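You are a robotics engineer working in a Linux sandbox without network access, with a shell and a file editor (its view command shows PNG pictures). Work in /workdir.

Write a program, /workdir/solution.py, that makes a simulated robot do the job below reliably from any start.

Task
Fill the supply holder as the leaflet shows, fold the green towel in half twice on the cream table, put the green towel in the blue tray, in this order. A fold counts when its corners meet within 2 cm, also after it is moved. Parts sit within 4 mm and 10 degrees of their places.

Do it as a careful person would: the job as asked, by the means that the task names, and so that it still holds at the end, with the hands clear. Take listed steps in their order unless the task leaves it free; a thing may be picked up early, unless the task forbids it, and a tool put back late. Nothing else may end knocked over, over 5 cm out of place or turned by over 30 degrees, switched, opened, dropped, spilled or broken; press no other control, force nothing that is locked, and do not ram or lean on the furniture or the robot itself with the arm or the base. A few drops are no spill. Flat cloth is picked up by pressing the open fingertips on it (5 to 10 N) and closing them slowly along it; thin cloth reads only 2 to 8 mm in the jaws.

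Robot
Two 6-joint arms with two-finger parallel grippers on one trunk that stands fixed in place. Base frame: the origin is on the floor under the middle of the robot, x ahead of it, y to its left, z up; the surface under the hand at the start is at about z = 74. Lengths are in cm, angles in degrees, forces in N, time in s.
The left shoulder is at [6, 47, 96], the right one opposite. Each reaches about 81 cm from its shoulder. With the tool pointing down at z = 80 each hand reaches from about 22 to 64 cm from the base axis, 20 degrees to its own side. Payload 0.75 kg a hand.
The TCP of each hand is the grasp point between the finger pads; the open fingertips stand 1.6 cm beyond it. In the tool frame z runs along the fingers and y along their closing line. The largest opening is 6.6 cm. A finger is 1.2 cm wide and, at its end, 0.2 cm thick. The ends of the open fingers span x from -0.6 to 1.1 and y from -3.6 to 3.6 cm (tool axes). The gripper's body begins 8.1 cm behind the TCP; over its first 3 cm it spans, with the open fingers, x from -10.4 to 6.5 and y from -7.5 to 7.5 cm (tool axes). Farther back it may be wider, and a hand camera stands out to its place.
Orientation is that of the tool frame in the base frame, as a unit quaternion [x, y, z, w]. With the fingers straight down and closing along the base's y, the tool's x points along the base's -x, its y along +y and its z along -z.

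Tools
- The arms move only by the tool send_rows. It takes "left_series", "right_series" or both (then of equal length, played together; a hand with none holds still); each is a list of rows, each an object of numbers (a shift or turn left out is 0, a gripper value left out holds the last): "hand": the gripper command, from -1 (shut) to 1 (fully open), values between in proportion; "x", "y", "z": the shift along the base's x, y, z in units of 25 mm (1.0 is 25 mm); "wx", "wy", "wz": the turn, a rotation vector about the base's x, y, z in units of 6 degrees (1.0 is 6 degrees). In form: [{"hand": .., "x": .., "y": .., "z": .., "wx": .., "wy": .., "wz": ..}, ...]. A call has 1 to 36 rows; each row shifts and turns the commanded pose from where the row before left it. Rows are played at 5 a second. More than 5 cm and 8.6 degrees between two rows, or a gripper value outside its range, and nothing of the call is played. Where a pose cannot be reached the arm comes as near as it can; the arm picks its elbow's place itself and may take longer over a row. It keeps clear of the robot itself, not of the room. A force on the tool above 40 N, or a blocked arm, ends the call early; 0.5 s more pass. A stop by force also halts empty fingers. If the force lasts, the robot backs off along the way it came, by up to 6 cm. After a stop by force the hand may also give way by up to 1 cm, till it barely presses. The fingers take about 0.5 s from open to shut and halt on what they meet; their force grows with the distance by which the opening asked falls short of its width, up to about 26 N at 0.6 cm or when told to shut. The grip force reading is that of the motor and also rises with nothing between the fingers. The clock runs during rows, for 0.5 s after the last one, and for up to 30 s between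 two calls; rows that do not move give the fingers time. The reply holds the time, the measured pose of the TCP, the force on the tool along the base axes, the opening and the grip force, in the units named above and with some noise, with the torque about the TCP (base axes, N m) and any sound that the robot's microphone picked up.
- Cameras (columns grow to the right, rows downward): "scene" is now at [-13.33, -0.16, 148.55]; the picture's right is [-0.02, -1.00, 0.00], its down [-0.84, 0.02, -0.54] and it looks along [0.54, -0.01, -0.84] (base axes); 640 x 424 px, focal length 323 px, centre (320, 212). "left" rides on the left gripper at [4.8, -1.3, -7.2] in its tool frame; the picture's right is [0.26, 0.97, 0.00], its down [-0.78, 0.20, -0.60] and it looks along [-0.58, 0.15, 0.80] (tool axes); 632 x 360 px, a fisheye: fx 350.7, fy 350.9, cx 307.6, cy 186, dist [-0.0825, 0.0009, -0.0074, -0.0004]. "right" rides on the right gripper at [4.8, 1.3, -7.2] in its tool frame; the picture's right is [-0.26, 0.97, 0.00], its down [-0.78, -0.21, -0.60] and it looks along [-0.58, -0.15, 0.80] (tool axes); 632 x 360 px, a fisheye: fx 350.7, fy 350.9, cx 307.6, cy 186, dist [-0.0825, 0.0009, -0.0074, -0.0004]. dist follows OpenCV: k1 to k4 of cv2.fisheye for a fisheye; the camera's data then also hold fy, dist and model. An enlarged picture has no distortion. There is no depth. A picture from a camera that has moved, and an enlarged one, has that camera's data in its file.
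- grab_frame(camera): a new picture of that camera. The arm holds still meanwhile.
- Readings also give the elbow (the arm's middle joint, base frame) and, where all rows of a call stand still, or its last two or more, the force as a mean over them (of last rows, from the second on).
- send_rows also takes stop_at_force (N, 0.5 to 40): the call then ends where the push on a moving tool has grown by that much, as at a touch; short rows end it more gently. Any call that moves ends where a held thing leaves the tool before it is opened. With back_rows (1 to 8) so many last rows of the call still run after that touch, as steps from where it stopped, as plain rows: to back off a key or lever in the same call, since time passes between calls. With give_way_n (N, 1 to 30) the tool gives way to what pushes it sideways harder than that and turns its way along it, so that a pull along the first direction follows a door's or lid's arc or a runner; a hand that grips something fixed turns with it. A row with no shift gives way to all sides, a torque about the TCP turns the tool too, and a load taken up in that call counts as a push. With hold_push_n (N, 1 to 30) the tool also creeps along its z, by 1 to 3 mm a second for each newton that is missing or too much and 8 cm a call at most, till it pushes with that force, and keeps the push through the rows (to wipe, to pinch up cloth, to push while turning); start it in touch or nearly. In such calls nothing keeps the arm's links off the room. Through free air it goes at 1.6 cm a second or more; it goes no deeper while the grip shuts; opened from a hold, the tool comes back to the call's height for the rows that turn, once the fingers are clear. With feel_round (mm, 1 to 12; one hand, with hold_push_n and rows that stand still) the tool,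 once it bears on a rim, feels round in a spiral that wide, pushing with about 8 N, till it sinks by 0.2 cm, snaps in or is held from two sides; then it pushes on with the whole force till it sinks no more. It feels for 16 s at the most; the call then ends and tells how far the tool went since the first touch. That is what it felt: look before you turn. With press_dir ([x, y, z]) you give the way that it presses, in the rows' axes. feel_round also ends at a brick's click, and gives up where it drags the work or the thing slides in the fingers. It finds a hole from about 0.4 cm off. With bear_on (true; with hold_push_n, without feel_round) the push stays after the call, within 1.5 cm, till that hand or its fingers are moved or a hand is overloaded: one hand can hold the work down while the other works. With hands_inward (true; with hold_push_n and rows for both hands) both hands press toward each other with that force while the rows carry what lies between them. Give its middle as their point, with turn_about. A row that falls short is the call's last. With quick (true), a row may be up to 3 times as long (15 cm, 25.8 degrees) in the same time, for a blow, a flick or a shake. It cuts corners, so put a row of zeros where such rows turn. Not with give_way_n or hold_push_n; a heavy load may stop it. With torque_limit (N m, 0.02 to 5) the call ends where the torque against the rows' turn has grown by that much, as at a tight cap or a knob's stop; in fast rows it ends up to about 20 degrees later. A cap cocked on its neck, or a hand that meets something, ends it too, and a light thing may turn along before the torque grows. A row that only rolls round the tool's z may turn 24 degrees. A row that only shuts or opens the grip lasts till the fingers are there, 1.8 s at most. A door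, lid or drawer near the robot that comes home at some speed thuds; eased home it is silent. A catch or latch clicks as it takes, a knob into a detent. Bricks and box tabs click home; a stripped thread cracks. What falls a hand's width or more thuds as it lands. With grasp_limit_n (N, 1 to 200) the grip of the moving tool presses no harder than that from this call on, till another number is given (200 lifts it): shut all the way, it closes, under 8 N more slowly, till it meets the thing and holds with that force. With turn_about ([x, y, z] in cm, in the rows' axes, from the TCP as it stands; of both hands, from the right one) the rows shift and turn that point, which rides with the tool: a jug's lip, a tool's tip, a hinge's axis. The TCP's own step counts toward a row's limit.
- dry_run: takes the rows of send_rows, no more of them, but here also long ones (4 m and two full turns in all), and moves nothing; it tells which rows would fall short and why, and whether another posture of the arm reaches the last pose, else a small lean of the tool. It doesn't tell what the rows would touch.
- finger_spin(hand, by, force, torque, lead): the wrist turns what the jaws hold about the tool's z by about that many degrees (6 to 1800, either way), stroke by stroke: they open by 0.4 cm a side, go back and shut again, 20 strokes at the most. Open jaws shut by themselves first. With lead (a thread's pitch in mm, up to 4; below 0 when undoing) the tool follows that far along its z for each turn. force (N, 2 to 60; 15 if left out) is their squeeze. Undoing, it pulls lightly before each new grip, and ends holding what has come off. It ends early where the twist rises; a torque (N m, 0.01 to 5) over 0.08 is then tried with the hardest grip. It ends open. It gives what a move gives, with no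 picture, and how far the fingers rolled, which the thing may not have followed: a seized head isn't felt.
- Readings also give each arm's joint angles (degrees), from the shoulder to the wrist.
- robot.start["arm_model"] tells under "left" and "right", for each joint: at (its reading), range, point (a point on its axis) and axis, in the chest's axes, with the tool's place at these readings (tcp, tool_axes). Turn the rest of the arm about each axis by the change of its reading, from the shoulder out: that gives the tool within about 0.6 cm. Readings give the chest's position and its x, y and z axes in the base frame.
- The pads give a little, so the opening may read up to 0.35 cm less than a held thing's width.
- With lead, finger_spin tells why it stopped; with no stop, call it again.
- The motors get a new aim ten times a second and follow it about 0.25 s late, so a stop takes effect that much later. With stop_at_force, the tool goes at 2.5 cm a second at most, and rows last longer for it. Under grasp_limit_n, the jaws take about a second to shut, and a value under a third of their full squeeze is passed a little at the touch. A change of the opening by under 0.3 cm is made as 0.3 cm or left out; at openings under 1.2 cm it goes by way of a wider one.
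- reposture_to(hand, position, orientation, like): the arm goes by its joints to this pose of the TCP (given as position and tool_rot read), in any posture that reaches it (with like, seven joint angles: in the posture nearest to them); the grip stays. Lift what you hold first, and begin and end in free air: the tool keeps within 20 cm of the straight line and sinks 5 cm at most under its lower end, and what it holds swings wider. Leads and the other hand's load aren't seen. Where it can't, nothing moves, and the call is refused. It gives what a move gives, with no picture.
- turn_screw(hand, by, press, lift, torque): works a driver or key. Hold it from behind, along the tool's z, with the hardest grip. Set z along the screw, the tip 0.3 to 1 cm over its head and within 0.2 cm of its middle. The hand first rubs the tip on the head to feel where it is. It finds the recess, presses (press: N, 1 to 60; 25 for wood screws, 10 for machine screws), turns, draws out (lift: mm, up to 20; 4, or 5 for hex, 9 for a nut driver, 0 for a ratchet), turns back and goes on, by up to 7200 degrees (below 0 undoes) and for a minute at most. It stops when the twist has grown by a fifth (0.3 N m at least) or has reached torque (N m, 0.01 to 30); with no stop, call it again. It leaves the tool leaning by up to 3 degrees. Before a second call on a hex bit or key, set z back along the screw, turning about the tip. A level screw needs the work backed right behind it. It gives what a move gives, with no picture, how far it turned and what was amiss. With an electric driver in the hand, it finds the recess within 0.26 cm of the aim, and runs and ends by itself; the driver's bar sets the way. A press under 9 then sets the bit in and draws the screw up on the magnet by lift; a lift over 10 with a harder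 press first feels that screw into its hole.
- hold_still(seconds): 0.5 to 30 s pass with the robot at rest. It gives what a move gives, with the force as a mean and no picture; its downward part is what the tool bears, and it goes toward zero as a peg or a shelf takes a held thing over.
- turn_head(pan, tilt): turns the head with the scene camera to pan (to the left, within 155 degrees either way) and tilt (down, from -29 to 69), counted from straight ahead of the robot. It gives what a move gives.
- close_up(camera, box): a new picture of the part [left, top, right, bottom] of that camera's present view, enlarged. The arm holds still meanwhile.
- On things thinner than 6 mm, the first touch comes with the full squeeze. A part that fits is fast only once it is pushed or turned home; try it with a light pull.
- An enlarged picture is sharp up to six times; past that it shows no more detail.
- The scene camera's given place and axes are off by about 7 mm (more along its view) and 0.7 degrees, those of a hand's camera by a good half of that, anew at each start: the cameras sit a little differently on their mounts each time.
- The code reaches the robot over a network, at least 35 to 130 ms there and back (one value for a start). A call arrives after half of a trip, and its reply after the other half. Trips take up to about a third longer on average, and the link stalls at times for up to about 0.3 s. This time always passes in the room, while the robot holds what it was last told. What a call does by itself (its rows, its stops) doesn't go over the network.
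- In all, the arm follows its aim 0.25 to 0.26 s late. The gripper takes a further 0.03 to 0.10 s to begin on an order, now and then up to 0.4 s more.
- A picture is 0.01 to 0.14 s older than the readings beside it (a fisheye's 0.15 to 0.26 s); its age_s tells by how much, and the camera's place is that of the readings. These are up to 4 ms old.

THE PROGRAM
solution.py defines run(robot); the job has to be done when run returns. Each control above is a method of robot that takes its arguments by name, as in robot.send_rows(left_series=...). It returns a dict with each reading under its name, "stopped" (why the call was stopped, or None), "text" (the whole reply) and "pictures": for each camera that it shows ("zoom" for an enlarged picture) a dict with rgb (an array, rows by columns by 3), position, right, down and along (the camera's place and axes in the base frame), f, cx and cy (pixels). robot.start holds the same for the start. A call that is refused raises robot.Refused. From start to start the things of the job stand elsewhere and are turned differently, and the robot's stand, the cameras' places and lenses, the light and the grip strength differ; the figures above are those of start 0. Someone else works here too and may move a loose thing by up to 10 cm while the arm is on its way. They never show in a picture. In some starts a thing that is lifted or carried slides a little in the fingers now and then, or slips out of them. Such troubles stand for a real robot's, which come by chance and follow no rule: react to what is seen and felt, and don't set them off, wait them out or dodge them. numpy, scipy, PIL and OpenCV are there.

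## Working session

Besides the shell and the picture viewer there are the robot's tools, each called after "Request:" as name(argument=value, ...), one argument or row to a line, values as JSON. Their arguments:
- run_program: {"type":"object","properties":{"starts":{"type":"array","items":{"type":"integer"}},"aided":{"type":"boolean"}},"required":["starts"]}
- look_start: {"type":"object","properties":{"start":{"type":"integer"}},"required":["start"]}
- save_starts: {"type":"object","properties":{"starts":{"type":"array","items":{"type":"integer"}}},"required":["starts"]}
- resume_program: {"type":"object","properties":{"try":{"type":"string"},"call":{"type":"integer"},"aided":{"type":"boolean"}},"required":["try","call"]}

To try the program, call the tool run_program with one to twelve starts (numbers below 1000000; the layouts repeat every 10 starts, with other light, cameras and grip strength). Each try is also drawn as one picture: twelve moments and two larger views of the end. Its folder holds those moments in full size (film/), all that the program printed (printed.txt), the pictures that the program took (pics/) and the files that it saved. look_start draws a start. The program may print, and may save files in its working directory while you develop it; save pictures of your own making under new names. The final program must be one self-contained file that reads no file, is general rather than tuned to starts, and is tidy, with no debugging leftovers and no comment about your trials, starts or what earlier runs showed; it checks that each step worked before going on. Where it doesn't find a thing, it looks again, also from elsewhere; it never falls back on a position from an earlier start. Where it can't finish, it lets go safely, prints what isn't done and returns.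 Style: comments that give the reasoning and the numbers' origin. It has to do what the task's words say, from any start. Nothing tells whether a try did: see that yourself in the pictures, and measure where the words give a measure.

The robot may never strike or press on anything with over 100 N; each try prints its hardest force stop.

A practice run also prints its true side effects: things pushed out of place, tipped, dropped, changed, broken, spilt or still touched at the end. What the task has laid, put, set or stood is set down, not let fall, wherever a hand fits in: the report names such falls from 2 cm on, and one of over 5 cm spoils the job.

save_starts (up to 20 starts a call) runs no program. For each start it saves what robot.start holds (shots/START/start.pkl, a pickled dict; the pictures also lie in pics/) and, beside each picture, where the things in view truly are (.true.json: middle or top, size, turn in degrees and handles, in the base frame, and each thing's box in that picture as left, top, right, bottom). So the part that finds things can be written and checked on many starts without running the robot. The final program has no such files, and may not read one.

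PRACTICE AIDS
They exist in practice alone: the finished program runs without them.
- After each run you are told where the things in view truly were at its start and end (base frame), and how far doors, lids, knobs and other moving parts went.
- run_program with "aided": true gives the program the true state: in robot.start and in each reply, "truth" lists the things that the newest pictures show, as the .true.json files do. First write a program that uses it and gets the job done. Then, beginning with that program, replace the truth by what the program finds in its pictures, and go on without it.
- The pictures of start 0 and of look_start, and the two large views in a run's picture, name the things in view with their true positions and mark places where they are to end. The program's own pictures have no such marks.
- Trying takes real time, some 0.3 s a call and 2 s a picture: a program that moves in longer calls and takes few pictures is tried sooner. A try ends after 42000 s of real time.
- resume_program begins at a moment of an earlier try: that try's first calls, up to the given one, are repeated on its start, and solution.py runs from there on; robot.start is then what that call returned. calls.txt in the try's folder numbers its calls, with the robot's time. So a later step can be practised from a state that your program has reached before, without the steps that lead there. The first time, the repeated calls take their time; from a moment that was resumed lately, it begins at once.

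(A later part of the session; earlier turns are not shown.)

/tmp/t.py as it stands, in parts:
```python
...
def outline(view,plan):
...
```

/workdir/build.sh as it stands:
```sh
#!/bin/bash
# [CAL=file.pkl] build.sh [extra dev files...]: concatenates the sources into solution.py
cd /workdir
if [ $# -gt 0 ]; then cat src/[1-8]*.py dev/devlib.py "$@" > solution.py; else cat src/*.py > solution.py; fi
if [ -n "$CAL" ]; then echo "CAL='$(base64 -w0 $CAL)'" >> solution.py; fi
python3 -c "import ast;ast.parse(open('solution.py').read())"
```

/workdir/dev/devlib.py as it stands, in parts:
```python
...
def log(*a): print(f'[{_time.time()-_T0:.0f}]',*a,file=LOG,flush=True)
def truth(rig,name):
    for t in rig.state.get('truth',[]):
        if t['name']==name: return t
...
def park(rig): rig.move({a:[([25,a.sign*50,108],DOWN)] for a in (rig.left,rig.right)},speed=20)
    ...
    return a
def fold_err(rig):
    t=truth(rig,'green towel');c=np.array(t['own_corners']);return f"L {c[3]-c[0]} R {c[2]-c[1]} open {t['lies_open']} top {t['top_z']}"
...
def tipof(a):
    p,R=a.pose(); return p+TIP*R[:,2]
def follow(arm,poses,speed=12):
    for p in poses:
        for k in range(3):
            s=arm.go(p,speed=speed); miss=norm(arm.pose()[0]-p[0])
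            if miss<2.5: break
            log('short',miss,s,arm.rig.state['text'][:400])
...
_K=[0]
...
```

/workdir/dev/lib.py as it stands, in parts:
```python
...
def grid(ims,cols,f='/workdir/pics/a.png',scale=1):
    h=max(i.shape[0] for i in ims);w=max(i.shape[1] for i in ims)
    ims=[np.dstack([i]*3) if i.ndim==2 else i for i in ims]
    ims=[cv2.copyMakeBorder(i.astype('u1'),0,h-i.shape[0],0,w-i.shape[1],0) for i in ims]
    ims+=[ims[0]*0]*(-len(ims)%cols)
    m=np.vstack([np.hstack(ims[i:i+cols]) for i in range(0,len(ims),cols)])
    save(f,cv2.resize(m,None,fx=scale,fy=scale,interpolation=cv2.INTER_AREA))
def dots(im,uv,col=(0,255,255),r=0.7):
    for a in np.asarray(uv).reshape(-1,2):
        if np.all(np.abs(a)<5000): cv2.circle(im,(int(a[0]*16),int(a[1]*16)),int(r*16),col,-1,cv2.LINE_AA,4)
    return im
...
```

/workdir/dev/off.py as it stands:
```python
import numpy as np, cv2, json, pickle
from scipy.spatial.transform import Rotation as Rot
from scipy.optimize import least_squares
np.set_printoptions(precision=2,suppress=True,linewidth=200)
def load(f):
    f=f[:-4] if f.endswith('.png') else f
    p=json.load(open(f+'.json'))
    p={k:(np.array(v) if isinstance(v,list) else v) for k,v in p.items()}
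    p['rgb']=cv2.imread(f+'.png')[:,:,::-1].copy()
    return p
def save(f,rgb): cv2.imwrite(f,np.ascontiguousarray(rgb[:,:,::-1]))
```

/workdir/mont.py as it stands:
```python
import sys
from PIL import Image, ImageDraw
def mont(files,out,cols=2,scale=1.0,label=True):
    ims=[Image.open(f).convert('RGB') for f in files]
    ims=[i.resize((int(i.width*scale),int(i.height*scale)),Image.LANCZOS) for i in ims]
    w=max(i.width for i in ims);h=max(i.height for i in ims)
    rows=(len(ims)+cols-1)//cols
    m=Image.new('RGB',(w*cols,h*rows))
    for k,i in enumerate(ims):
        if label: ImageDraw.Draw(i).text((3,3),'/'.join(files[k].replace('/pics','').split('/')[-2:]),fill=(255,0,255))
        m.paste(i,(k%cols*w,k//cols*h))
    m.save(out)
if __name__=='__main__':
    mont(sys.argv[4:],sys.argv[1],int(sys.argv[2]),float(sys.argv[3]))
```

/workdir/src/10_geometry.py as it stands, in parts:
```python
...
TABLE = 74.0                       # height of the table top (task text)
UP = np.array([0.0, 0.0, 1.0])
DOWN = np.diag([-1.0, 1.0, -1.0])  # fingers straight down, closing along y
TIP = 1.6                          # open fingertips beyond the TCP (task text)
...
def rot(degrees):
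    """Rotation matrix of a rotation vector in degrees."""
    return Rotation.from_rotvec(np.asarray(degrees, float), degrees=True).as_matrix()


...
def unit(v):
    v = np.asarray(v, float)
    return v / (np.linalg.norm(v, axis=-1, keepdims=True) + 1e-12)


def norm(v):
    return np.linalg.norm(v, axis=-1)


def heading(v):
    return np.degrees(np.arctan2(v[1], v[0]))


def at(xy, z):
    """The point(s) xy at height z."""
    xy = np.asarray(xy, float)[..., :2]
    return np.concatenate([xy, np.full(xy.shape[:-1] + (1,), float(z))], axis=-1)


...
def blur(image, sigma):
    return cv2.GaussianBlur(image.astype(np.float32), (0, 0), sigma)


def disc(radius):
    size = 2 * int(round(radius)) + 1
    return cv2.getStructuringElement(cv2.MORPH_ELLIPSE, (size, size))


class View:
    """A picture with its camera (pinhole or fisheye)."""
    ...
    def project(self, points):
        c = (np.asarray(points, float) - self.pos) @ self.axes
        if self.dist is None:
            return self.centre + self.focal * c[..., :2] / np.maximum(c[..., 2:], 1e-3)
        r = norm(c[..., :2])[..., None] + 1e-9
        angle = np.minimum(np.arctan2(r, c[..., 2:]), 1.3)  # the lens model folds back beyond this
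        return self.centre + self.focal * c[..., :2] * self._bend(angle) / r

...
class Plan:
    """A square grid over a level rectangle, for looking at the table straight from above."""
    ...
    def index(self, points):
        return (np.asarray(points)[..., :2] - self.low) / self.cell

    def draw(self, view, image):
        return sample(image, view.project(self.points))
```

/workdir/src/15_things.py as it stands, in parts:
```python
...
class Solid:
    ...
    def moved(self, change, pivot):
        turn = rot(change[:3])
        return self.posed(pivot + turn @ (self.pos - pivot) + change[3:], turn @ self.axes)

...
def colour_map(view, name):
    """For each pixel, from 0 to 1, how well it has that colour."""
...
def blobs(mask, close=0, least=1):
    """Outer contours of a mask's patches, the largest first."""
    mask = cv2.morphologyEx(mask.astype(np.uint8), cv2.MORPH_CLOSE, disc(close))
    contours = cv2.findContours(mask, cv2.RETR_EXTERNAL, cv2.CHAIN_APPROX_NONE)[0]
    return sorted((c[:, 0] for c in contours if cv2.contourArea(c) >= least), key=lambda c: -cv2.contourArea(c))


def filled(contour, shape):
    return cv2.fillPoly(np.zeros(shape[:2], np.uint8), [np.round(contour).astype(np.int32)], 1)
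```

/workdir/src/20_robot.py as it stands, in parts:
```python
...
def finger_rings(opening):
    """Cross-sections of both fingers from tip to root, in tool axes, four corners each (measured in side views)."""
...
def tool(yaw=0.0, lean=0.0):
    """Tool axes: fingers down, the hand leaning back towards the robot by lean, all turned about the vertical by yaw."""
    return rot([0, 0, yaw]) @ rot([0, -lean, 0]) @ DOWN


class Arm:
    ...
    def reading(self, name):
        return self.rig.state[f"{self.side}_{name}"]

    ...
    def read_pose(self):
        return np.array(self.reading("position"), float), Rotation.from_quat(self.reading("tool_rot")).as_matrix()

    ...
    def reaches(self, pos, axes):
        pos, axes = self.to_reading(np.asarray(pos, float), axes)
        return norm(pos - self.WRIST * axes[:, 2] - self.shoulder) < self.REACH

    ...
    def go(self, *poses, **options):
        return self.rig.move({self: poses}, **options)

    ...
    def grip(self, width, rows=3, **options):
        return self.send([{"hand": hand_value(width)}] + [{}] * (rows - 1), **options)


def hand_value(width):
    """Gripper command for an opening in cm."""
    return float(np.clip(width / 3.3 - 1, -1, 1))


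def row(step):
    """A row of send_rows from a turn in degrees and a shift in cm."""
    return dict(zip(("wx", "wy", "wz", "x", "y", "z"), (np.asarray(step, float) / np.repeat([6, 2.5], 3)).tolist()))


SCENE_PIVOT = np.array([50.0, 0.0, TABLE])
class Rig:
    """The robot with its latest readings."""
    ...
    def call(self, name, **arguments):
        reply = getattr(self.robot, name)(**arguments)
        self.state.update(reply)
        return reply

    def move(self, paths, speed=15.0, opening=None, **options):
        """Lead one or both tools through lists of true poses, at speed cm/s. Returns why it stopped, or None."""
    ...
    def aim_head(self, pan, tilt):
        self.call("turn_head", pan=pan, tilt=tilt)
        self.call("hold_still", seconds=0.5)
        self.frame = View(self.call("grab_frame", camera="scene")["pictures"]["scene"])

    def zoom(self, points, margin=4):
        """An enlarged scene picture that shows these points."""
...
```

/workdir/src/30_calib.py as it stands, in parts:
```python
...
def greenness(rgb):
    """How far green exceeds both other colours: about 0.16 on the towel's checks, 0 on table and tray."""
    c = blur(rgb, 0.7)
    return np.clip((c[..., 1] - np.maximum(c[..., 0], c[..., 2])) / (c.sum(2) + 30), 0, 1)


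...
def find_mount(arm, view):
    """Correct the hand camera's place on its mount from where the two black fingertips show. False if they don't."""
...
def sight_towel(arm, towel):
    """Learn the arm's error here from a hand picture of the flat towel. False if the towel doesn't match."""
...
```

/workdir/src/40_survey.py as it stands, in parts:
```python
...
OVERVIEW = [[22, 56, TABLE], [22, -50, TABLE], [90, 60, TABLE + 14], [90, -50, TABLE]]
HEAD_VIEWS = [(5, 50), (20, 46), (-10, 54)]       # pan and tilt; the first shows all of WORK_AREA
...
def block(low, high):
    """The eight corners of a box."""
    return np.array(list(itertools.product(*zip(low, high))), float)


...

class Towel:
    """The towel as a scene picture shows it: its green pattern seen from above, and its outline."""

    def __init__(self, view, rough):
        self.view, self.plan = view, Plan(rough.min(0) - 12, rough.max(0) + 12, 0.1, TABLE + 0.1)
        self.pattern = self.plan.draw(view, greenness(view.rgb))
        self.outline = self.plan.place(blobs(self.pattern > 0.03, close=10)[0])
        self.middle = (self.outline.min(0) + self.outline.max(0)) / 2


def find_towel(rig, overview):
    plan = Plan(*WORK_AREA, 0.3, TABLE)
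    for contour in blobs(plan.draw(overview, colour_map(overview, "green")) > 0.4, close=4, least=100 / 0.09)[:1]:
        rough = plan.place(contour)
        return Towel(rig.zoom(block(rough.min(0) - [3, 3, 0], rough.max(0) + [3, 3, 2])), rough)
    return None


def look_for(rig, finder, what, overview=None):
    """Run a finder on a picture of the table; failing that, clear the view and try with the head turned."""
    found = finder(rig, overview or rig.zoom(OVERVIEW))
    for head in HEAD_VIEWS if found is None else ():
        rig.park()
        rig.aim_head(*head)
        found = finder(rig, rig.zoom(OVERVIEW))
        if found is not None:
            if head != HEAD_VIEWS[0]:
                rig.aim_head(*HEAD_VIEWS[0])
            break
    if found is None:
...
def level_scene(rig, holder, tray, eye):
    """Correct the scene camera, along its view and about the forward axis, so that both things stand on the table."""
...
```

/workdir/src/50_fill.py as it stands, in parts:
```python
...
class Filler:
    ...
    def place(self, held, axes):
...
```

```bash
cd /workdir; python3 - <<'E'
s=open('src/40_survey.py').read()
a=s.index('class Towel:'); b=s.index('def find_towel')
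s=s[:a]+'''class Towel:
    """The towel as a scene picture shows it from above: its green pattern, its outline, and the outline's
    corners (near left, near right, far right, far left)."""

    def __init__(self, view, rough):
        self.view, self.plan = view, Plan(rough.min(0) - 12, rough.max(0) + 12, 0.1, TABLE + 0.1)
        self.pattern = self.plan.draw(view, greenness(view.rgb))
        checks = filled(blobs(self.pattern > 0.05, close=10)[0], self.plan.shape)
        # Its pale stripes reach up to 0.7 cm beyond the green checks, and are a tenth greener than the table.
        top = blur(self.plan.draw(view, view.rgb), 0.8) + 2
        tint = np.log(top[..., 1] / top[..., 0])
        bare = self.plan.draw(view, colour_map(view, "cream")) * (1 - cv2.dilate(checks, disc(9)))
        tint -= blur(tint * bare, 20) / (blur(bare, 20) + 1e-6)
        cloth = checks | (tint > 0.06) & (top.min(2) > 30) & cv2.dilate(checks, disc(7))
        self.outline = self.plan.place(blobs(cv2.morphologyEx(cloth, cv2.MORPH_OPEN, disc(1)), close=10)[0])
        self.middle = (self.outline.min(0) + self.outline.max(0)) / 2
        angle = cv2.minAreaRect(self.outline[:, :2].astype(np.float32))[2]
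        self.axes = rot([0, 0, (angle + 45) % 90 - 45])
        ways = np.array([[-1, 1, 0], [-1, -1, 0], [1, -1, 0], [1, 1, 0]]) @ self.axes.T
        self.corners = self.outline[np.argmax(self.outline @ ways.T, axis=0)]

    def edge(self, point, way, half=1.2):
        """Where a path 2 * half wide through point, going that way, leaves the towel."""
        offsets = self.outline - at(point, self.plan.z)
        along = offsets[np.abs(offsets @ np.cross(UP, way)) < half] @ way
        return at(point, TABLE) + way * along.max()


'''+s[b:]
open('src/40_survey.py','w').write(s)
E
cat > src/60_cloth.py <<'E'

# ---------------------------------------------------------------- folding the towel

AHEAD, LEFT = np.eye(3)[:2]
PRESS = dict(hold_push_n=7, press_dir=[0, 0, -1])   # the task text asks for 5 to 10 N on flat cloth


def tips(xy, height, axes):
    """The pose that has the middle of the fingertips this high over the table."""
    return at(xy, TABLE + height) - TIP * axes[:, 2], axes


class Folder:
    """Folds the towel and takes it to the tray.

    The cloth is stiff and slippery: held by its corners it curls. So the first fold is made by lifting the
    towel along the crease, and the second by carrying one end of the taut strip over to the other.
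    """

    def __init__(self, rig, edge):
        self.rig, self.edge = rig, edge
        self.arms = (rig.left, rig.right)
        self.crease_x = max(edge + 2.0, 30.0)   # near the table's edge, where both arms reach across

    def reachable(self, arm, xy, height, axes):
        """The fingertips' pose, with the hand leaning back towards the robot as far as the reach asks."""
        for lean in range(0, 31, 2):
            pose = tips(xy, height, rot([0, -lean, 0]) @ axes)
            if arm.reaches(*pose):
                break
        return pose

    def carry(self, paths, speed=12):
        """Move with cloth in the fingers. A move stops when the cloth settles flatter in them, so go on from there."""
        for _ in range(4):
            arm, poses = next(iter(paths.items()))
            points = [arm.pose()[0]] + [pos for pos, _ in poses]
            stopped = self.rig.move(paths, speed)
            here = arm.pose()[0]
            log('  carried',[(a.pose()[0]-p[-1][0],a.width) for a,p in paths.items()],stopped and stopped[:50])
            if not stopped and norm(here - points[-1]) < 2.5:
                return
            leg = np.argmin([norm(here - a) + norm(b - here) - norm(b - a) for a, b in zip(points, points[1:])])
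            leg = min(leg + (not stopped), len(poses) - 1)   # no stop: that pose was out of reach
            paths = {arm: poses[leg:] for arm, poses in paths.items()}

    def touch_down(self, goals, opening):
        """Set the open fingertips of one or both hands down at these (point, tool axes) and keep them pressed."""
        def over(height):
            return {arm: [tips(point, height, axes)] for arm, (point, axes) in goals.items()}

        self.rig.move(over(5), 17, opening)
        self.rig.move(over(2), 8)
        self.rig.move(over(0.9), 5)
        self.rig.call("send_rows", **{f"{arm.side}_series": [{}] * 6 for arm in goals}, bear_on=True, **PRESS)
        log('  down',[(tipof(a)-at(g[0],TABLE),a.reading('force'),a.reading('ft_torque')) for a,g in goals.items()])

    def close(self, arms, opening, follow=np.zeros(3)):
        """Shut the pressed fingers slowly, while the hand shifts by follow."""
        rows = [{"hand": hand_value(w), **row(np.r_[0, 0, 0, follow / 11])} for w in np.linspace(opening, 0, 12)[1:]]
        if self.rig.call("send_rows", **{f"{arm.side}_series": rows + [{}] for arm in arms}, grasp_limit_n=200, **PRESS)["stopped"]:
            self.rig.call("send_rows", **{f"{arm.side}_series": [{"hand": -1}] for arm in arms})
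        log('  shut',[(tipof(a),a.width) for a in arms])

    def sweep(self, arm, edge, inward, axes, opening, tilt):
        """Gather all layers at an edge: the outer finger, a little lower, starts on the bare table and pushes
        them against the inner one, which stands still. Pinched from above, only the top layer would come."""
        middle = edge + inward * (opening / 2 - 0.7)
        axes = self.reachable(arm, middle + inward * opening / 2, 5, rot(np.cross(inward, UP) * tilt) @ axes)[1]
        self.touch_down({arm: (middle, axes)}, opening)
        self.close([arm], opening, inward * opening / 2)

    def clear(self, arms):
        self.rig.move({arm: [([30, arm.sign * 40, 100], DOWN)] for arm in arms}, 17)

    def look(self, low, high):
        box = block(at(low, TABLE), at(high, TABLE + 3))
        return Towel(self.rig.zoom(box), box)

    def calibrate(self, towel):
        """Learn both arms' errors over the flat towel, in the postures in which they will grasp it."""
        left, right = self.arms
        x = max(self.crease_x + 7, towel.middle[0] - 8)
        for arm, stations in ((right, [((towel.middle[0] - 10, -12), 14, DOWN), None, ((towel.middle[0], -8), 9, tool(180))]),
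                              (left, [((x, 15), 9, DOWN), ((x, 4), 9, DOWN)])):
            for station in stations:
                if station is None:
                    arm.go(tips((38, -18), 16, tool(90)), speed=17)
                    continue
                pose = self.reachable(arm, *station)
                arm.go((pose[0] + 5 * UP, pose[1]), pose, speed=17, opening=6.6)
                sight_towel(arm, towel)
            arm.go(tips((42, arm.sign * 20), 14, tool(-arm.sign * 90)), speed=17)

    def first_fold(self, towel):
        """Pinch the towel on its long middle line near both ends, lift it till the halves hang together,
        and lay them down towards the robot."""
        corners = towel.corners
        ends = (corners[0] + corners[3]) / 2, (corners[1] + corners[2]) / 2
        along = unit(ends[0] - ends[1])
        goals = {}
        for arm, end in zip(self.arms, ends):
            point = end - arm.sign * 3 * along
            goals[arm] = point, tool(heading(along) - 90 - arm.sign * 90)
        self.rig.move({arm: [tips(point, 7, axes)] for arm, (point, axes) in goals.items()}, 17, 6.0)
        for arm in self.arms:
            sight_towel(arm, towel)
        self.touch_down(goals, 6.0)
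        self.close(self.arms, 6.0)
        log('pinched',cs(self.rig,towel.middle))
        half = norm(goals[self.arms[0]][0] - goals[self.arms[1]][0]) / 2 - 0.3   # a little slack
        lay = [(15, 14, 0), (11, 10, 10), (6, 5, 20), (2, 2, 30), (0, 1.5, 30)]   # beyond the crease, height, lean
        self.carry({arm: [tips(point, 6, axes), tips(point, 15, axes)]
                    + [tips((self.crease_x + 1.3 + x, arm.sign * half), z, rot([0, -lean, 0]) @ tool(-arm.sign * 90))
                       for x, z, lean in lay] for arm, (point, axes) in goals.items()})
        self.rig.call("send_rows", **{f"{arm.side}_series": [{"hand": hand_value(2.5)}, {}] for arm in self.arms})
        self.rig.move({arm: [(arm.pose()[0] + [-4, 0, 2.5], arm.pose()[1]), (arm.pose()[0] + [-4, 0, 10], tool(-arm.sign * 90))]
                       for arm in self.arms}, 17)
        self.rig.move({arm: [([32, arm.sign * 38, 98], DOWN if arm.sign > 0 else tool(90))] for arm in self.arms}, 17)

    def second_fold(self):
        """Take the strip's left end, draw it up till the right end lies in the middle, and carry it over to that."""
        arm = self.rig.left
        strip = self.look((self.crease_x - 4, -26), (self.crease_x + 20, 26))
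        log('FOLD1',fold_err(self.rig),cs(self.rig)); log('  seen',strip.corners[:,:2].ravel()); keept(strip)
        ahead, left = strip.axes.T[:2]
        end = strip.edge(strip.corners[3] - 6.7 * ahead, left)
        self.sweep(arm, end, -left, tool(heading(ahead)), 5.5, 2)
        x = end[0]
        self.carry({arm: [tips((x, y), z, rot([-lean, 0, 0]) @ DOWN) for y, z, lean in ((18, 6, 10), (22, 12, 20), (22, 17, 15))]})
        tail = self.look((x - 11, -10), (x + 11, 4))
        log('dragged',cs(self.rig)); log('  seen',tail.corners[:,:2].ravel()); keept(tail)
        end = tail.edge(tail.corners[2] - 6.7 * AHEAD, -LEFT)

        def over(y, z, lean=0):
            return self.reachable(arm, end + y * LEFT, z, rot([-lean, 0, 0]) @ DOWN)

        self.carry({arm: [over(19.3, 17), over(12.3, 11), over(6.8, 2.8)]})
        arm.grip(2.5, rows=2)
        # The gathered end stands up like a hem; the half-open fingers tip it over, away from the crease.
        arm.go(over(2.3, 1.8, 10), over(-3.7, 1.6, 25), speed=10)
        arm.go(over(0, 10, 30), ([32, 38, 98], DOWN), speed=17)
        return end

    def transfer(self, end, tray):
        """Lift the folded towel by its open end and lay it into the tray, drawing it towards the robot."""
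        arm = self.rig.right
        pack = self.look(end[:2] - [11, 6], end[:2] + [12, 26])
        log('FOLD2',cs(self.rig)); log('  seen',pack.corners[:,:2].ravel()); keept(pack)
        end = pack.edge(pack.corners[2] - 6.0 * AHEAD, -LEFT)
        arm.go(([36, -22, 95], tool(90)), speed=17)
        self.sweep(arm, end, LEFT, tool(180), 6.5, 4)

        def pose(xy, z, yaw, lean):
            return tips(xy, z, rot([0, 0, yaw]) @ rot([lean, 0, 0]) @ tool(180))

        start = end + 4 * LEFT
        lay = [(12.5, 22, 15), (11.5, 17, 20), (6.5, 12, 30), (1.5, 8, 40), (-2.5, 6, 48)]
        lay = [pose(tray.pos + x * AHEAD, z, -90, lean) for x, z, lean in lay]
        self.carry({arm: [pose(start, 7, 0, 15), pose(start + LEFT, 21, 0, 15), pose((start + lay[0][0]) / 2, 23, -45, 10)] + lay})
        log('laid',cs(self.rig,tray.pos))
        arm.grip(6.6, rows=3)
        tcp, axes = arm.pose()
        arm.go((tcp - 5 * axes[:, 2] + UP, axes), (tcp - 8 * axes[:, 2] + 12 * UP, axes), speed=15)
        arm.go(([25, -50, 105], tool(90)), speed=17)
        log('END',cs(self.rig,tray.pos))
E
python3 - <<'E'
s=open('/workdir/dev/devlib.py').read()
keepn=['log','truth','st','fold_err','tipof','keep','tpart','tfoot']
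head=s[:s.index('def log')]
import re
defs=re.split(r'\n(?=def |_K=)',s[s.index('def log'):])
out=head+'\n'.join(d for d in defs if d.startswith('_K') or re.match(r'def (\w+)',d).group(1) in keepn)
out+='''
def cs(rig,shot=None):
    if shot is not None: rig.zoom(shot+block([-17,-22,0],[17,22,5]))
    t=truth(rig,'green towel')
    if not t: return 'no truth'
    c=np.array(t['own_corners']);return f"{c.round(1).tolist()} max {norm(c[:,None]-c[None]).max():.1f} top {t['top_z']}"
def keept(t):
    im=t.plan.draw(t.view,t.view.rgb)[90:-90,90:-90].copy()
    for a in t.plan.index(t.outline[::3])-90: im[int(np.clip(a[1],0,im.shape[0]-1)),int(np.clip(a[0],0,im.shape[1]-1))]=(255,0,0)
    _K[0]+=1; cv2.imwrite(f'k{_K[0]:03d}.jpg',np.rot90(im.transpose(1,0,2),2)[:,:,::-1])
def startup(robot):
    rig=Rig(robot); rig.park(); rig.aim_head(*HEAD_VIEWS[0]); o=rig.zoom(OVERVIEW)
    holder,tray=level_scene(rig,look_for(rig,find_holder,'holder',o),look_for(rig,find_tray,'tray',o),o.pos)
    o=o.moved(rig.scene_error,SCENE_PIVOT)
    return rig,o,holder,tray,look_for(rig,find_table_edge,'edge',o),look_for(rig,find_towel,'towel',o)
'''
open('/workdir/dev/devlib_old.py','w').write(s); open('/workdir/dev/devlib.py','w').write(out)
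E
cat > dev/exp22.py <<'E'
def run(robot):
    rig,o,holder,tray,edge,towel=startup(robot); log(edge,tray.pos,towel.corners[:,:2].ravel(),cs(rig))
    A=rig.left; A.go((at(towel.middle+[-10,12,0],90),DOWN),speed=20); sight_towel(A,towel); rig.park()
    F=Folder(rig,edge); F.calibrate(towel); F.first_fold(towel); end=F.second_fold(); F.transfer(end,tray)
E
./build.sh dev/exp22.py
```

```text
(no output)
```

Request:
run_program(
  starts=[100,101,102,107],
  aided=true,
)

```text
start 100: the program ran to its end; ended at 130 s after 69 calls; force stops 0; side effects: none; picture: runs/033_start100/film.png
truly, at the start (base frame, cm): green wire spool middle [43.4, 43.1, 75.5], turned -92.0 degrees; red wire spool middle [40.3, 54.5, 75.5], turned -176.0 degrees; black wire spool middle [36.3, 27.5, 75.5], turned -26.0 degrees; glue bottle middle [49.8, 50.3, 77.9], turned -51.0 degrees; blue fuse jar middle [36.3, 34.7, 76.1], turned -118.0 degrees; yellow grease pot middle [34.6, 42.6, 75.6], turned 12.0 degrees; green towel middle [42.1, 2.2, 74.1], its own corners [[26.1, 21.8, 74.1], [29.5, -18.2, 74.1], [57.2, -16.9, 74.1], [53.8, 23.0, 74.1]], 100% lying open; cream table top [60.0, 1.5, 74.0], turned -90.0 degrees; towel tray top [45.0, -33.0, 74.4], turned -90.0 degrees; blue tray middle [45.0, -33.0, 75.7], turned -90.0 degrees; leaflet middle [75.4, 29.7, 87.3], turned -102.0 degrees
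truly, at the end (base frame, cm): green wire spool middle [43.4, 43.1, 75.5], turned -92.0 degrees; red wire spool middle [40.3, 54.5, 75.5], turned -176.0 degrees; black wire spool middle [36.3, 27.5, 75.5], turned -26.0 degrees; glue bottle middle [49.8, 50.3, 77.9], turned -51.0 degrees; blue fuse jar middle [36.3, 34.7, 76.1], turned -118.0 degrees; yellow grease pot middle [34.6, 42.6, 75.6], turned 12.0 degrees; green towel middle [51.1, -22.8, 76.0], its own corners [[50.6, -42.4, 74.9], [42.2, -21.0, 74.1], [61.5, -9.6, 74.1], [54.7, -29.2, 76.0]], 35% lying open; cream table top [60.0, 1.5, 74.0], turned -90.0 degrees; towel tray top [45.0, -33.0, 74.4], turned -90.0 degrees; blue tray middle [45.0, -33.0, 75.7], turned -90.0 degrees

start 101: the program ran to its end; ended at 127 s after 68 calls; force stops 0; side effects: none; picture: runs/033_start101/film.png
truly, at the start (base frame, cm): green wire spool middle [42.2, 47.9, 75.5], turned -106.0 degrees; red wire spool middle [43.5, 39.5, 75.5], turned 169.0 degrees; black wire spool middle [41.1, 29.8, 75.5], turned 156.0 degrees; glue bottle middle [32.7, 34.9, 77.9], turned -107.0 degrees; blue fuse jar middle [29.2, 43.0, 76.1], turned 176.0 degrees; yellow grease pot middle [32.2, 53.2, 75.6], turned 138.0 degrees; green towel middle [50.4, 0.6, 74.1], its own corners [[35.0, 20.6, 74.1], [37.2, -19.4, 74.1], [64.9, -19.0, 74.1], [62.7, 21.1, 74.1]], 100% lying open; cream table top [60.0, 1.5, 74.0], turned -90.0 degrees; towel tray top [45.0, -33.0, 74.4], turned -90.0 degrees; leaflet middle [76.0, 32.2, 87.3], turned -95.0 degrees; blue tray middle [45.0, -33.0, 75.7], turned -90.0 degrees
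truly, at the end (base frame, cm): green wire spool middle [42.2, 47.9, 75.5], turned -106.0 degrees; red wire spool middle [43.5, 39.5, 75.5], turned 169.0 degrees; black wire spool middle [41.1, 29.8, 75.5], turned 156.0 degrees; glue bottle middle [32.7, 34.9, 77.9], turned -107.0 degrees; blue fuse jar middle [29.2, 43.0, 76.1], turned 176.0 degrees; yellow grease pot middle [32.2, 53.2, 75.6], turned 138.0 degrees; green towel middle [46.9, -31.4, 74.9], its own corners [[36.9, -36.2, 75.0], [37.9, -35.8, 74.5], [35.4, -35.9, 74.5], [36.5, -36.1, 74.8]], 29% lying open; cream table top [60.0, 1.5, 74.0], turned -90.0 degrees; towel tray top [45.0, -33.0, 74.4], turned -90.0 degrees; blue tray middle [45.0, -33.0, 75.7], turned -90.0 degrees

start 102: the program ran to its end; ended at 136 s after 73 calls; force stops 0; side effects: none; picture: runs/033_start102/film.png
truly, at the start (base frame, cm): green wire spool middle [55.9, 51.4, 75.5], turned 69.0 degrees; red wire spool middle [49.5, 28.3, 75.5], turned -66.0 degrees; black wire spool middle [38.4, 42.5, 75.5], turned -151.0 degrees; glue bottle middle [38.4, 33.8, 77.9], turned 65.0 degrees; blue fuse jar middle [33.7, 53.8, 76.1], turned 80.0 degrees; yellow grease pot middle [43.2, 53.1, 75.6], turned -28.0 degrees; green towel middle [51.9, 0.5, 74.1], its own corners [[34.6, 18.9, 74.1], [40.8, -20.8, 74.1], [68.3, -17.5, 74.1], [62.1, 22.1, 74.1]], 100% lying open; cream table top [65.0, 1.5, 74.0], turned -90.0 degrees; towel tray top [50.0, -33.0, 74.4], turned -90.0 degrees; blue tray middle [50.0, -33.0, 75.7], turned -90.0 degrees
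truly, at the end (base frame, cm): green wire spool middle [55.9, 51.4, 75.5], turned 69.0 degrees; red wire spool middle [49.5, 28.3, 75.5], turned -66.0 degrees; black wire spool middle [38.4, 42.5, 75.5], turned -151.0 degrees; glue bottle middle [38.4, 33.8, 77.9], turned 65.0 degrees; blue fuse jar middle [33.7, 53.8, 76.1], turned 80.0 degrees; yellow grease pot middle [43.2, 53.1, 75.6], turned -28.0 degrees; green towel middle [51.1, -3.7, 75.2], its own corners [[45.6, 4.5, 74.6], [40.2, -11.1, 74.1], [64.3, -11.0, 74.1], [52.9, 2.2, 76.5]], 33% lying open; cream table top [65.0, 1.5, 74.0], turned -90.0 degrees; towel tray top [50.0, -33.0, 74.4], turned -90.0 degrees; blue tray middle [50.0, -33.0, 75.7], turned -90.0 degrees

start 107: the program ran to its end; ended at 141 s after 76 calls; force stops 0; side effects: none; picture: runs/033_start107/film.png
truly, at the start (base frame, cm): green wire spool middle [46.6, 47.4, 75.5], turned 171.0 degrees; red wire spool middle [42.5, 29.0, 75.5], turned -100.0 degrees; black wire spool middle [51.5, 30.7, 75.5], turned -166.0 degrees; glue bottle middle [49.1, 37.0, 77.9], turned -175.0 degrees; blue fuse jar middle [42.7, 37.4, 76.1], turned 32.0 degrees; yellow grease pot middle [62.8, 51.9, 75.6], turned 32.0 degrees; green towel middle [52.9, -1.1, 74.1], its own corners [[37.3, 18.7, 74.1], [40.0, -21.3, 74.1], [67.6, -20.5, 74.1], [65.0, 19.5, 74.1]], 100% lying open; cream table top [70.0, 1.5, 74.0], turned -90.0 degrees; towel tray top [55.0, -33.0, 74.4], turned -90.0 degrees; blue tray middle [55.0, -33.0, 75.7], turned -90.0 degrees
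truly, at the end (base frame, cm): green wire spool middle [46.6, 47.4, 75.5], turned 171.0 degrees; red wire spool middle [42.5, 29.0, 75.5], turned -100.0 degrees; black wire spool middle [51.5, 30.7, 75.5], turned -166.0 degrees; glue bottle middle [49.1, 37.0, 77.9], turned -175.0 degrees; blue fuse jar middle [42.7, 37.4, 76.1], turned 32.0 degrees; yellow grease pot middle [62.8, 51.9, 75.6], turned 32.0 degrees; green towel middle [58.8, -22.9, 76.0], its own corners [[44.2, -8.5, 74.1], [59.1, -34.0, 74.5], [51.9, -37.6, 74.5], [70.8, -9.1, 74.1]], 51% lying open; towel tray top [55.0, -33.0, 74.4], turned -90.0 degrees; blue tray middle [55.0, -33.0, 75.7], turned -90.0 degrees
```

```bash
cd /workdir; for r in runs/033*; do echo $r; cut -c1-260 $r/log.txt | sed 's/array//g' | tr -s ' '; done
```

```text
runs/033_start100
[19] 24.75 [ 44.75 -33.28 74. ] [ 25.7 21.8 29.2 -18.3 56.9 -16.8 53.1 23.1] [[26.1, 21.8, 74.1], [29.5, -18.2, 74.1], [57.2, -16.9, 74.1], [53.8, 23.0, 74.1]] max 49.6 top 74.2
[32] sight left 0.91906667 [ 5.12 -3.8 -3.98 -0.01 0.41 0.18] [-0.38 -0.25 0.53]
[56] sight right 0.9906732 [ 1.91 0.48 -1.53 -0.84 0.15 0.3 ] [ 0.2 -0.06 -0.66]
[82] sight right 0.9804153 [-0.08 0.74 0.02 0.49 -0.15 -0.07] [ 0.2 -0.06 -0.66]
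[103] sight left 0.98291206 [ 0.11 -0.08 -0.01 0.01 -0.03 -0.04] [-0.38 -0.25 0.53]
[112] sight left 0.9755994 [ 0.19 -0. 0.13 -0.24 -0.13 -0.05] [-0.38 -0.25 0.53]
[129] sight left 0.9756827 [ 0.46 0.09 -0.09 0.56 0.32 -0. ] [-0.38 -0.25 0.53]
[135] sight right 0.97583485 [ 0.85 0.13 0.04 -0.12 -0.37 -0.03] [ 0.2 -0.06 -0.66]
[156] down [(([ 0. , -0.03, 0.38]), [-3.0, 3.9, 13.6], [0.12, 0.29, -0.02]), (([0.13, 0.39, 0.36]), [-4.5, -3.6, 10.1], [-0.18, 0.32, 0.06])]
[264] shut [(([39.73, 19.11, 74.42]), 0.27), (([ 43.33, -14.05, 74.41]), 0.08)]
[266] pinched [[28.2, 21.6, 74.1], [33.3, -18.2, 74.1], [59.5, -15.1, 74.1], [51.0, 24.0, 74.1]] max 48.2 top 76.0
[327] carried [(([ 0.92, -0.4 , 1.25]), 0.27), (([0.29, 0.19, 1.06]), 0.05)] None
[361] FOLD1 L [-1.9 -0.2 0.1] R [26.8 1.5 0. ] open 0.64 top 79.4 [[41.9, 24.3, 74.1], [32.0, -11.2, 74.1], [58.8, -9.7, 74.1], [40.0, 24.1, 74.2]] max 38.7 top 79.4
[361] seen [ 30.5 18.2 31.7 -11.2 58.5 -9.6 41.6 24.3]
[397] down [(([-0.01, 0.02, 0.37]), [-2.5, 2.2, 11.3], [-0.25, -0.14, -0.06])]
[439] shut [(([37.58, 17.26, 74.45]), 0.38)]
[475] carried [(([ 0.26, -0.75, -0.12]), 0.38)] None
[478] dragged [[40.7, 23.7, 88.5], [30.4, -3.2, 74.1], [56.6, 1.8, 74.1], [40.0, 23.6, 88.9]] max 32.2 top 93.4
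[478] seen [33.59 15.9 29.89 -3. 51.49 -1. 49.49 15.9 ]
[514] carried [(([ 0.09, 0.09, -0.36]), 0.35)] None
[562] FOLD2 [[52.5, -5.1, 77.2], [30.5, -6.5, 74.1], [57.1, -3.5, 74.1], [51.3, -12.6, 74.1]] max 26.8 top 77.9
[562] seen [ 33.19 7.5 32.29 -6.8 51.49 -11.7 51.39 9.5 ]
[597] down [(([-0.05, 0.17, 0.47]), [-2.5, -1.6, 11.4], [-0.49, 0.12, -0.08])]
[636] shut [(([46.33, -6.17, 74.5 ]), 0.84)]
[719] carried [(([-0.28, 1.52, 1.09]), 0.81)] None
[721] laid [[42.6, -38.0, 81.9], [42.2, -21.0, 74.1], [61.5, -9.6, 74.1], [54.7, -29.5, 75.0]] max 35.0 top 83.5
[743] END [[50.6, -42.4, 74.9], [42.2, -21.0, 74.1], [61.5, -9.6, 74.1], [54.7, -29.2, 76.0]] max 34.6 top 79.2
runs/033_start101
[20] 25.75 [ 45.99 -32.4 74. ] [ 35.7 21.5 38. -18.6 66. -18. 63.2 22.1] [[35.0, 20.6, 74.1], [37.2, -19.4, 74.1], [64.9, -19.0, 74.1], [62.7, 21.1, 74.1]] max 49.6 top 74.2
[34] sight left 0.9468908 [ 1.75 -0.6 -4.06 0.44 1.12 0.22] [-0.14 0.24 0.08]
[62] sight right 0.99027056 [-0.32 -2.12 1.23 0.36 1.27 0.22] [-0.77 -0.1 0.52]
[89] sight right 0.97895247 [-0.11 0.22 0.08 0.95 0.03 -0.02] [-0.77 -0.1 0.52]
[108] sight left 0.9717702 [-0.14 0.12 -0.02 0.09 0.04 -0.02] [-0.14 0.24 0.08]
[117] sight left 0.9665002 [-0.12 0.15 -0.22 -0.02 -0.02 -0.01] [-0.14 0.24 0.08]
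[135] sight left 0.96299803 [ 0.16 -0.18 -0.01 0.34 0.35 0.05] [-0.14 0.24 0.08]
[140] sight right 0.97315747 [-0.2 0.07 -0.03 -0.04 -0.38 0.06] [-0.77 -0.1 0.52]
[160] down [(([ 0.37, -0.38, 0.39]), [-6.4, 4.9, 9.4], [0.2, 0.32, 0.01]), (([0.02, 0.23, 0.49]), [-4.0, -4.0, 11.2], [-0.12, 0.17, -0.03])]
[252] shut [(([50.35, 18.1 , 74.41]), 0.42), (([ 51.93, -14.89, 74.47]), 0.42)]
[254] pinched [[38.2, 20.9, 74.1], [39.7, -19.2, 74.1], [62.8, -19.3, 74.1], [61.2, 20.7, 74.1]] max 47.1 top 75.9
[313] carried [(([-0.06, 0.08, 0.05]), 0.21), (([0.31, 0.33, 0.78]), 0.21)] None
[348] FOLD1 L [ 0.4 -1.3 0.2] R [ 0.1 -1.3 0.1] open 0.53 top 75.8 [[42.4, 20.5, 74.1], [42.6, -19.5, 74.1], [42.7, -20.8, 74.2], [42.8, 19.2, 74.3]] max 41.3 top 75.8
[348] seen [ 30.5 19.8 30.8 -20. 43.7 -19.8 42.9 21.5]
[378] down [(([-0.09, -0.04, 0.34]), [-1.5, 2.6, 13.6], [0.41, 0.02, 0.16])]
[423] shut [(([36.37, 16.34, 74.38]), 0.36)]
[452] carried [(([ 0.22, -0.78, -0.15]), 0.32)] None
[454] dragged [[38.6, 25.3, 89.9], [43.1, -6.6, 74.1], [43.4, -7.8, 74.2], [40.7, 25.2, 90.8]] max 37.0 top 93.8
[454] seen [33.9 15.9 31.1 -7.5 44.1 -6.9 46.7 15.9]
[490] carried [(([ 0.18, 0.38, -0.34]), 0.32)] None
[531] FOLD2 [[42.9, -6.7, 74.9], [43.1, -6.5, 74.1], [43.3, -7.8, 74.2], [43.0, -6.6, 74.4]] max 1.4 top 77.9
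[531] seen [31.9 12.6 31. -7.4 44.2 -6.7 44.3 13.6]
[565] down [(([0.04, 0.05, 0.61]), [0.3, 0.5, 11.6], [-0.46, 0.01, -0.03])]
[602] shut [(([38.58, -1.57, 74.68]), 0.47)]
[718] carried [(([0.17, 1.21, 0.96]), 0.42)] None
[720] laid [[40.4, -36.9, 83.3], [41.7, -35.2, 79.9], [40.6, -36.0, 79.2], [40.4, -36.6, 83.1]] max 4.2 top 83.3
[755] END [[36.9, -36.2, 75.0], [37.9, -35.8, 74.5], [35.4, -35.9, 74.5], [36.5, -36.1, 74.8]] max 2.5 top 77.1
runs/033_start102
[22] 30.0 [ 50.06 -32.86 74. ] [ 34.5 19.3 40.8 -20.5 68.2 -16.9 61.4 22.6] [[34.6, 18.9, 74.1], [40.8, -20.8, 74.1], [68.3, -17.5, 74.1], [62.1, 22.1, 74.1]] max 49.6 top 74.2
[36] sight left 0.9938506 [-0.92 2.04 4.41 -0.94 0.67 0.14] None
[60] sight right 0.9785809 [-0.4 -4.22 2.76 -0.83 1. 0.65] None
[87] sight right 0.97461754 [-0.05 0.18 0.13 1.3 0.16 -0.05] None
[109] sight left 0.991409 [ 0.04 -0.01 0.12 -0.01 0.08 -0.07] None
[118] sight left 0.9879036 [ 0.07 -0.04 -0.02 0.07 0.02 -0.06] None
[133] sight left 0.9835499 [-0.75 -0.15 -0.06 0.43 0.98 -0.12] None
[139] sight right 0.96895385 [ 0.7 0.03 -0. -0.11 -0.85 -0.1 ] None
[160] down [(([ 0.05, -0.09, 0.05]), [-0.8, 2.0, 11.9], [0.15, 0.3, -0.03]), (([0.16, 0.4 , 0.86]), [-5.2, -3.1, 7.9], [-0.18, 0.34, 0.07])]
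[252] shut [(([48.38, 17.91, 74.13]), 0.27), (([ 54.34, -15.17, 74.87]), 0.0)]
[254] pinched [[36.6, 19.0, 74.1], [44.3, -20.4, 74.1], [70.3, -15.6, 74.1], [59.2, 22.8, 74.1]] max 48.3 top 75.8
[307] carried [(([ 0.97, -0.33, 1.42]), 0.27), (([0.49, 0.1 , 1.58]), 0.0)] None
[342] FOLD1 L [ 2.7 -4.9 0.9] R [23.7 5.2 0. ] open 0.59 top 77.7 [[43.7, 24.4, 74.9], [41.7, -12.6, 74.1], [65.4, -7.4, 74.1], [46.4, 19.5, 75.8]] max 38.5 top 77.7
[342] seen [ 33.7 18.6 41.8 -12.2 63.9 -8.1 44.1 25.2]
[374] down [(([-0.03, -0.08, 0.26]), [-5.5, 3.2, 12.3], [0.26, 0.14, 0.07])]
[409] shut [(([40.95, 18.45, 74.24]), 0.48)]
[445] carried [(([ 0.33, -0.72, -0.29]), 0.45)] None
[447] dragged [[43.2, 22.9, 90.3], [35.5, -2.9, 74.1], [60.4, 0.9, 74.1], [44.7, 21.5, 90.4]] max 32.3 top 92.6
[447] seen [39.8 15.9 35.5 -2.6 53.9 -4.6 50.9 15.9]
[483] carried [(([-0.25, 0.05, -0.33]), 0.46)] None
[521] FOLD2 [[53.6, 0.1, 77.0], [35.4, -2.7, 74.1], [60.4, 0.5, 74.1], [53.7, -2.0, 74.3]] max 25.2 top 79.0
[521] seen [35.9 6. 35.4 -2.4 60.2 1.1 50.5 18. ]
[557] down [(([0.14, 0.17, 1.23]), [-7.8, -8.6, 8.7], [-0.38, 0.07, -0.14])]
[585] shut [(([55.02, 0.77, 75.24]), 0.54)]
[620] carried [(([ 1.88, 32.76, -4.57]), 0.51)] None
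[651] carried [(([ 2.6 , 32.82, 4.35]), 0.5)] None
[670] carried [(([10.03, 20.22, 15.87]), 0.48)] None
[680] carried [(([0.27, 0.02, 1.6 ]), 0.48)] None
[682] laid [[45.6, 4.5, 74.6], [40.2, -11.1, 74.1], [64.3, -11.0, 74.1], [52.9, 2.2, 76.5]] max 24.3 top 78.4
[696] END [[45.6, 4.5, 74.6], [40.2, -11.1, 74.1], [64.3, -11.0, 74.1], [52.9, 2.2, 76.5]] max 24.3 top 78.4
runs/033_start107
[20] 36.25 [ 56.05 -34.38 74. ] [ 38.4 17.7 41.1 -22.5 68.9 -21.6 65.9 18.4] [[37.3, 18.7, 74.1], [40.0, -21.3, 74.1], [67.6, -20.5, 74.1], [65.0, 19.5, 74.1]] max 49.5 top 74.2
[36] sight left 0.95071864 [-1.38 -0.43 -0.85 0.18 -0.85 0.52] None
[64] sight right 0.9904969 [ 0.44 1.11 -0.45 0.63 -1.53 0.24] None
[92] sight right 0.9737627 [ 0.59 0.41 0.05 0.78 0.86 -0.06] None
[116] sight left 0.94805884 [0.04 0.42 0.16 0.01 0.07 0.12] None
[126] sight left 0.9504741 [-0.27 -0.07 -0.22 0.11 -0.02 -0.13] None
[143] sight left 0.9375244 [-0.24 0.37 -0.05 0.92 0.57 -0.05] None
[149] sight right 0.9748186 [ 0.03 -0.22 0.02 0.13 -0.55 0.06] [ 0.01 -0.42 0.1 ]
[175] down [(([ 0.52, -0.49, 0.74]), [-5.4, 4.5, 8.1], [0.12, 0.39, -0.08]), (([0.14, 0.13, 0.34]), [-4.0, -3.8, 11.8], [-0.19, 0.47, 0.11])]
[232] shut [(([53.07, 14.14, 74.74]), 0.0), (([ 55.27, -18.81, 74.36]), 0.22)]
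[234] pinched [[40.5, 18.8, 74.1], [42.7, -21.1, 74.1], [65.7, -22.1, 74.1], [68.0, 17.9, 74.1]] max 48.0 top 75.8
[284] carried [(([0.52, 0.22, 1.08]), 0.0), (([0.54, 0.3 , 1.25]), 0.22)] None
[327] FOLD1 L [26.4 -5.5 0. ] R [-1.9 -4.7 0. ] open 0.61 top 78.9 [[40.7, 12.6, 74.1], [50.7, -18.2, 74.1], [48.8, -22.9, 74.1], [67.1, 7.1, 74.1]] max 36.4 top 78.9
[327] seen [ 41.95 11.6 38.05 -18.9 49.95 -24.5 68.15 5.6 ]
[364] down [(([ 0.45, -0.2 , 1.68]), [4.4, -2.7, 8.8], [-0.13, 0.2, -0.06])]
[380] shut [(([61.4 , 6.13, 75.47]), 2.96)]
[397] carried [(([ -0.7 , -7.6 , -12.86]), 3.02)] None
[405] carried [(([ 0.21, -0.11, -1.21]), 3.02)] None
[406] dragged [[39.9, 12.8, 74.1], [50.7, -18.3, 74.1], [48.8, -22.9, 74.1], [66.4, 8.9, 74.1]] max 36.8 top 78.3
[406] seen [ 47.77 11.9 50.27 -18.3 55.57 -18.5 67.17 8. ]
[419] carried [(([-0.18, 6.89, 10.13]), 3.02)] None
[422] carried [(([-0.21, 6.73, 8.95]), 3.02)] None
[424] carried [(([-0.44, 6.31, 8.31]), 3.02)] None
[427] carried [(([-0.41, 6.2 , 7.96]), 3.02)] None
[439] FOLD2 [[39.9, 12.8, 74.1], [50.7, -18.3, 74.1], [48.8, -22.9, 74.1], [66.4, 8.9, 74.1]] max 36.8 top 78.3
[439] seen [ 41.17 11.2 38.07 -18.7 49.67 -24.6 52.07 11.4 ]
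[481] down [(([-0.01, 0.14, 0.41]), [-3.5, -2.2, 13.5], [-0.49, 0.01, -0.11])]
[572] shut [(([ 44.23, -17.19, 74.4 ]), 0.24)]
[592] carried [(([-9.8 , 16.34, 1.61]), 0.23)] stopped in row 8 (right hand): the arm was blocked
[611] carried [(([-9.57, 15.95, 6.31]), 0.23)] stopped in row 7 (right hand): the arm was blocked
[651] carried [(([14.08, 1.86, 16.04]), 0.23)] None
[684] carried [(([-0.05, -0.34, -0.18]), 0.24)] None
[687] laid [[44.2, -8.5, 74.1], [58.8, -33.9, 74.5], [51.0, -35.3, 74.6], [70.7, -9.0, 74.1]] max 32.9 top 81.8
[709] END [[44.2, -8.5, 74.1], [59.1, -34.0, 74.5], [51.9, -37.6, 74.5], [70.8, -9.1, 74.1]] max 34.2 top 81.6
```

```bash
cd /workdir; R=runs/033_start101; ls $R/pics/*zoom.png | tail -7; python3 mont.py pics/a.png 3 0.8 $(ls $R/pics/*zoom.png | tail -6)
```

```text
runs/033_start101/pics/009_zoom.png
runs/033_start101/pics/047_zoom.png
runs/033_start101/pics/054_zoom.png
runs/033_start101/pics/063_zoom.png
runs/033_start101/pics/069_zoom.png
runs/033_start101/pics/081_zoom.png
runs/033_start101/pics/086_zoom.png
```

View /workdir/pics/a.png

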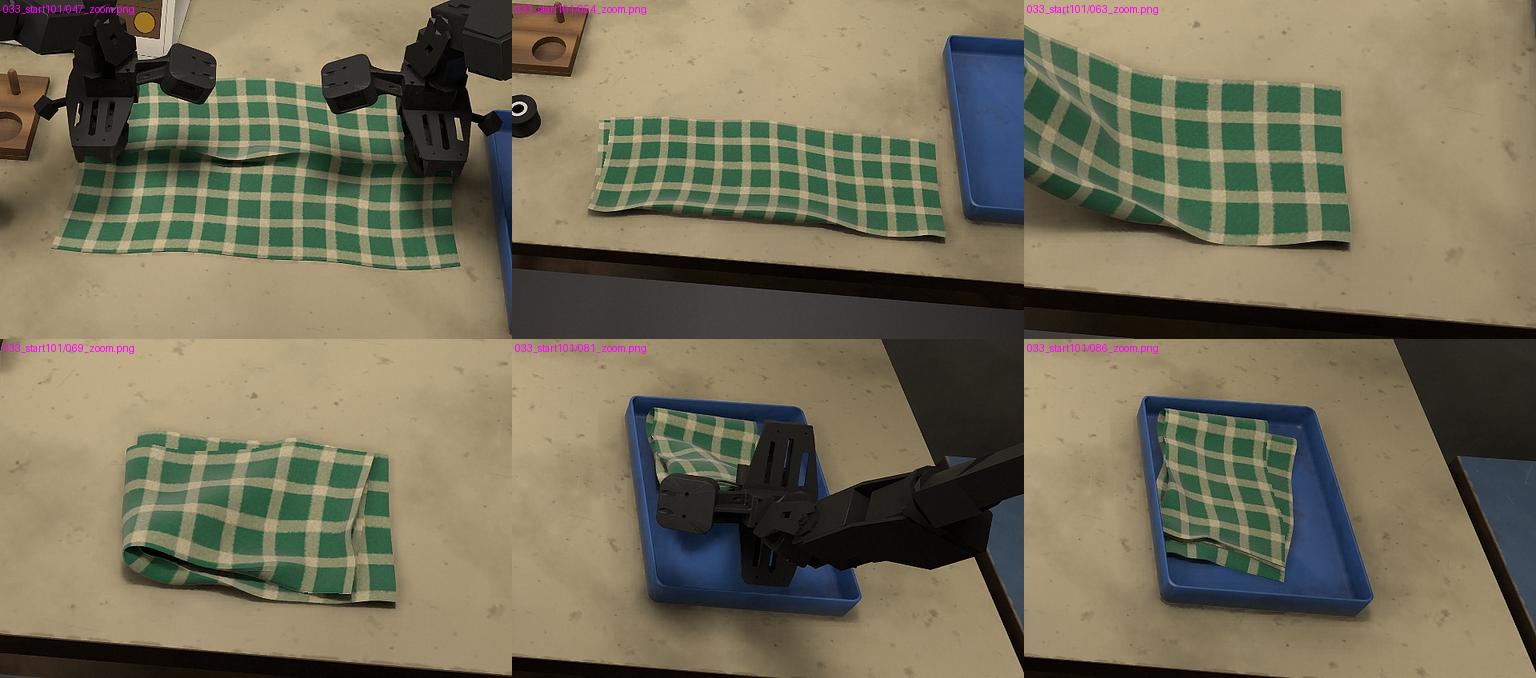

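```bash
cd /workdir; grep -h -E 'down|level|shut' runs/014*/log.txt | cut -c1-200; cat > /tmp/t.py <<'E'
exec(open('/workdir/dev/lib.py').read())
ims=[]
for s in range(0,12):
    class Rb: start=pickle.load(open(f'/workdir/shots/{s}/start.pkl','rb'))
    rig=Rig(Rb)
    for A in (rig.left,rig.right)[s%2:s%2+1]:
        v=View(Rb.start['pictures'][A.side]); v.tcp,v.tool=A.read_pose()
        im=np.clip(v.rgb*1.5,0,255).astype('u1')
        for rings in finger_rings(A.width): dots(im,v.project(v.tcp+rings@v.tool.T),(0,255,255),1.2)
        ok=find_mount(A,v); print(s,A.side,A.mount)
        ims.append(im)
grid(ims[:6],2)
E
python3 /tmp/t.py
```

```text
[0] {'ix': 8.5, 'cp': {'level': 3}, 'lay': [(9, 18, 35), (2, 15, 30), (-5, 10, 30), (-11, 5, 35), (-16, 2.5, 40)]}
[27] down tip [36.26  0.14 74.54] w [ 0.76 -0.33 -0.18] Fz 10.9 lever 3.6
[40] level tip [36.24  0.11 74.53] w [ 0.31 -0.45 -0.19] Fz 7.3 lever 0.1
[146] shut [0.11 0.6  0.42] 0.88
0 left [-0.26  0.    0.45]
1 right [-0.07 -0.11 -0.03]
2 left [-0.08 -0.02 -0.03]
3 right [-0.01  0.36 -0.18]
4 left [ 0.18  0.06 -0.36]
5 right [-0.11 -0.08 -0.17]
6 left [-0.36 -0.19 -0.65]
7 right [-0.51 -0.32  0.09]
8 left [-0.38 -0.26  0.22]
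9 right [-0.01  0.14 -0.65]
10 left [ 0.19 -0.24 -0.62]
11 right [-1.11 -0.21  0.14]
```

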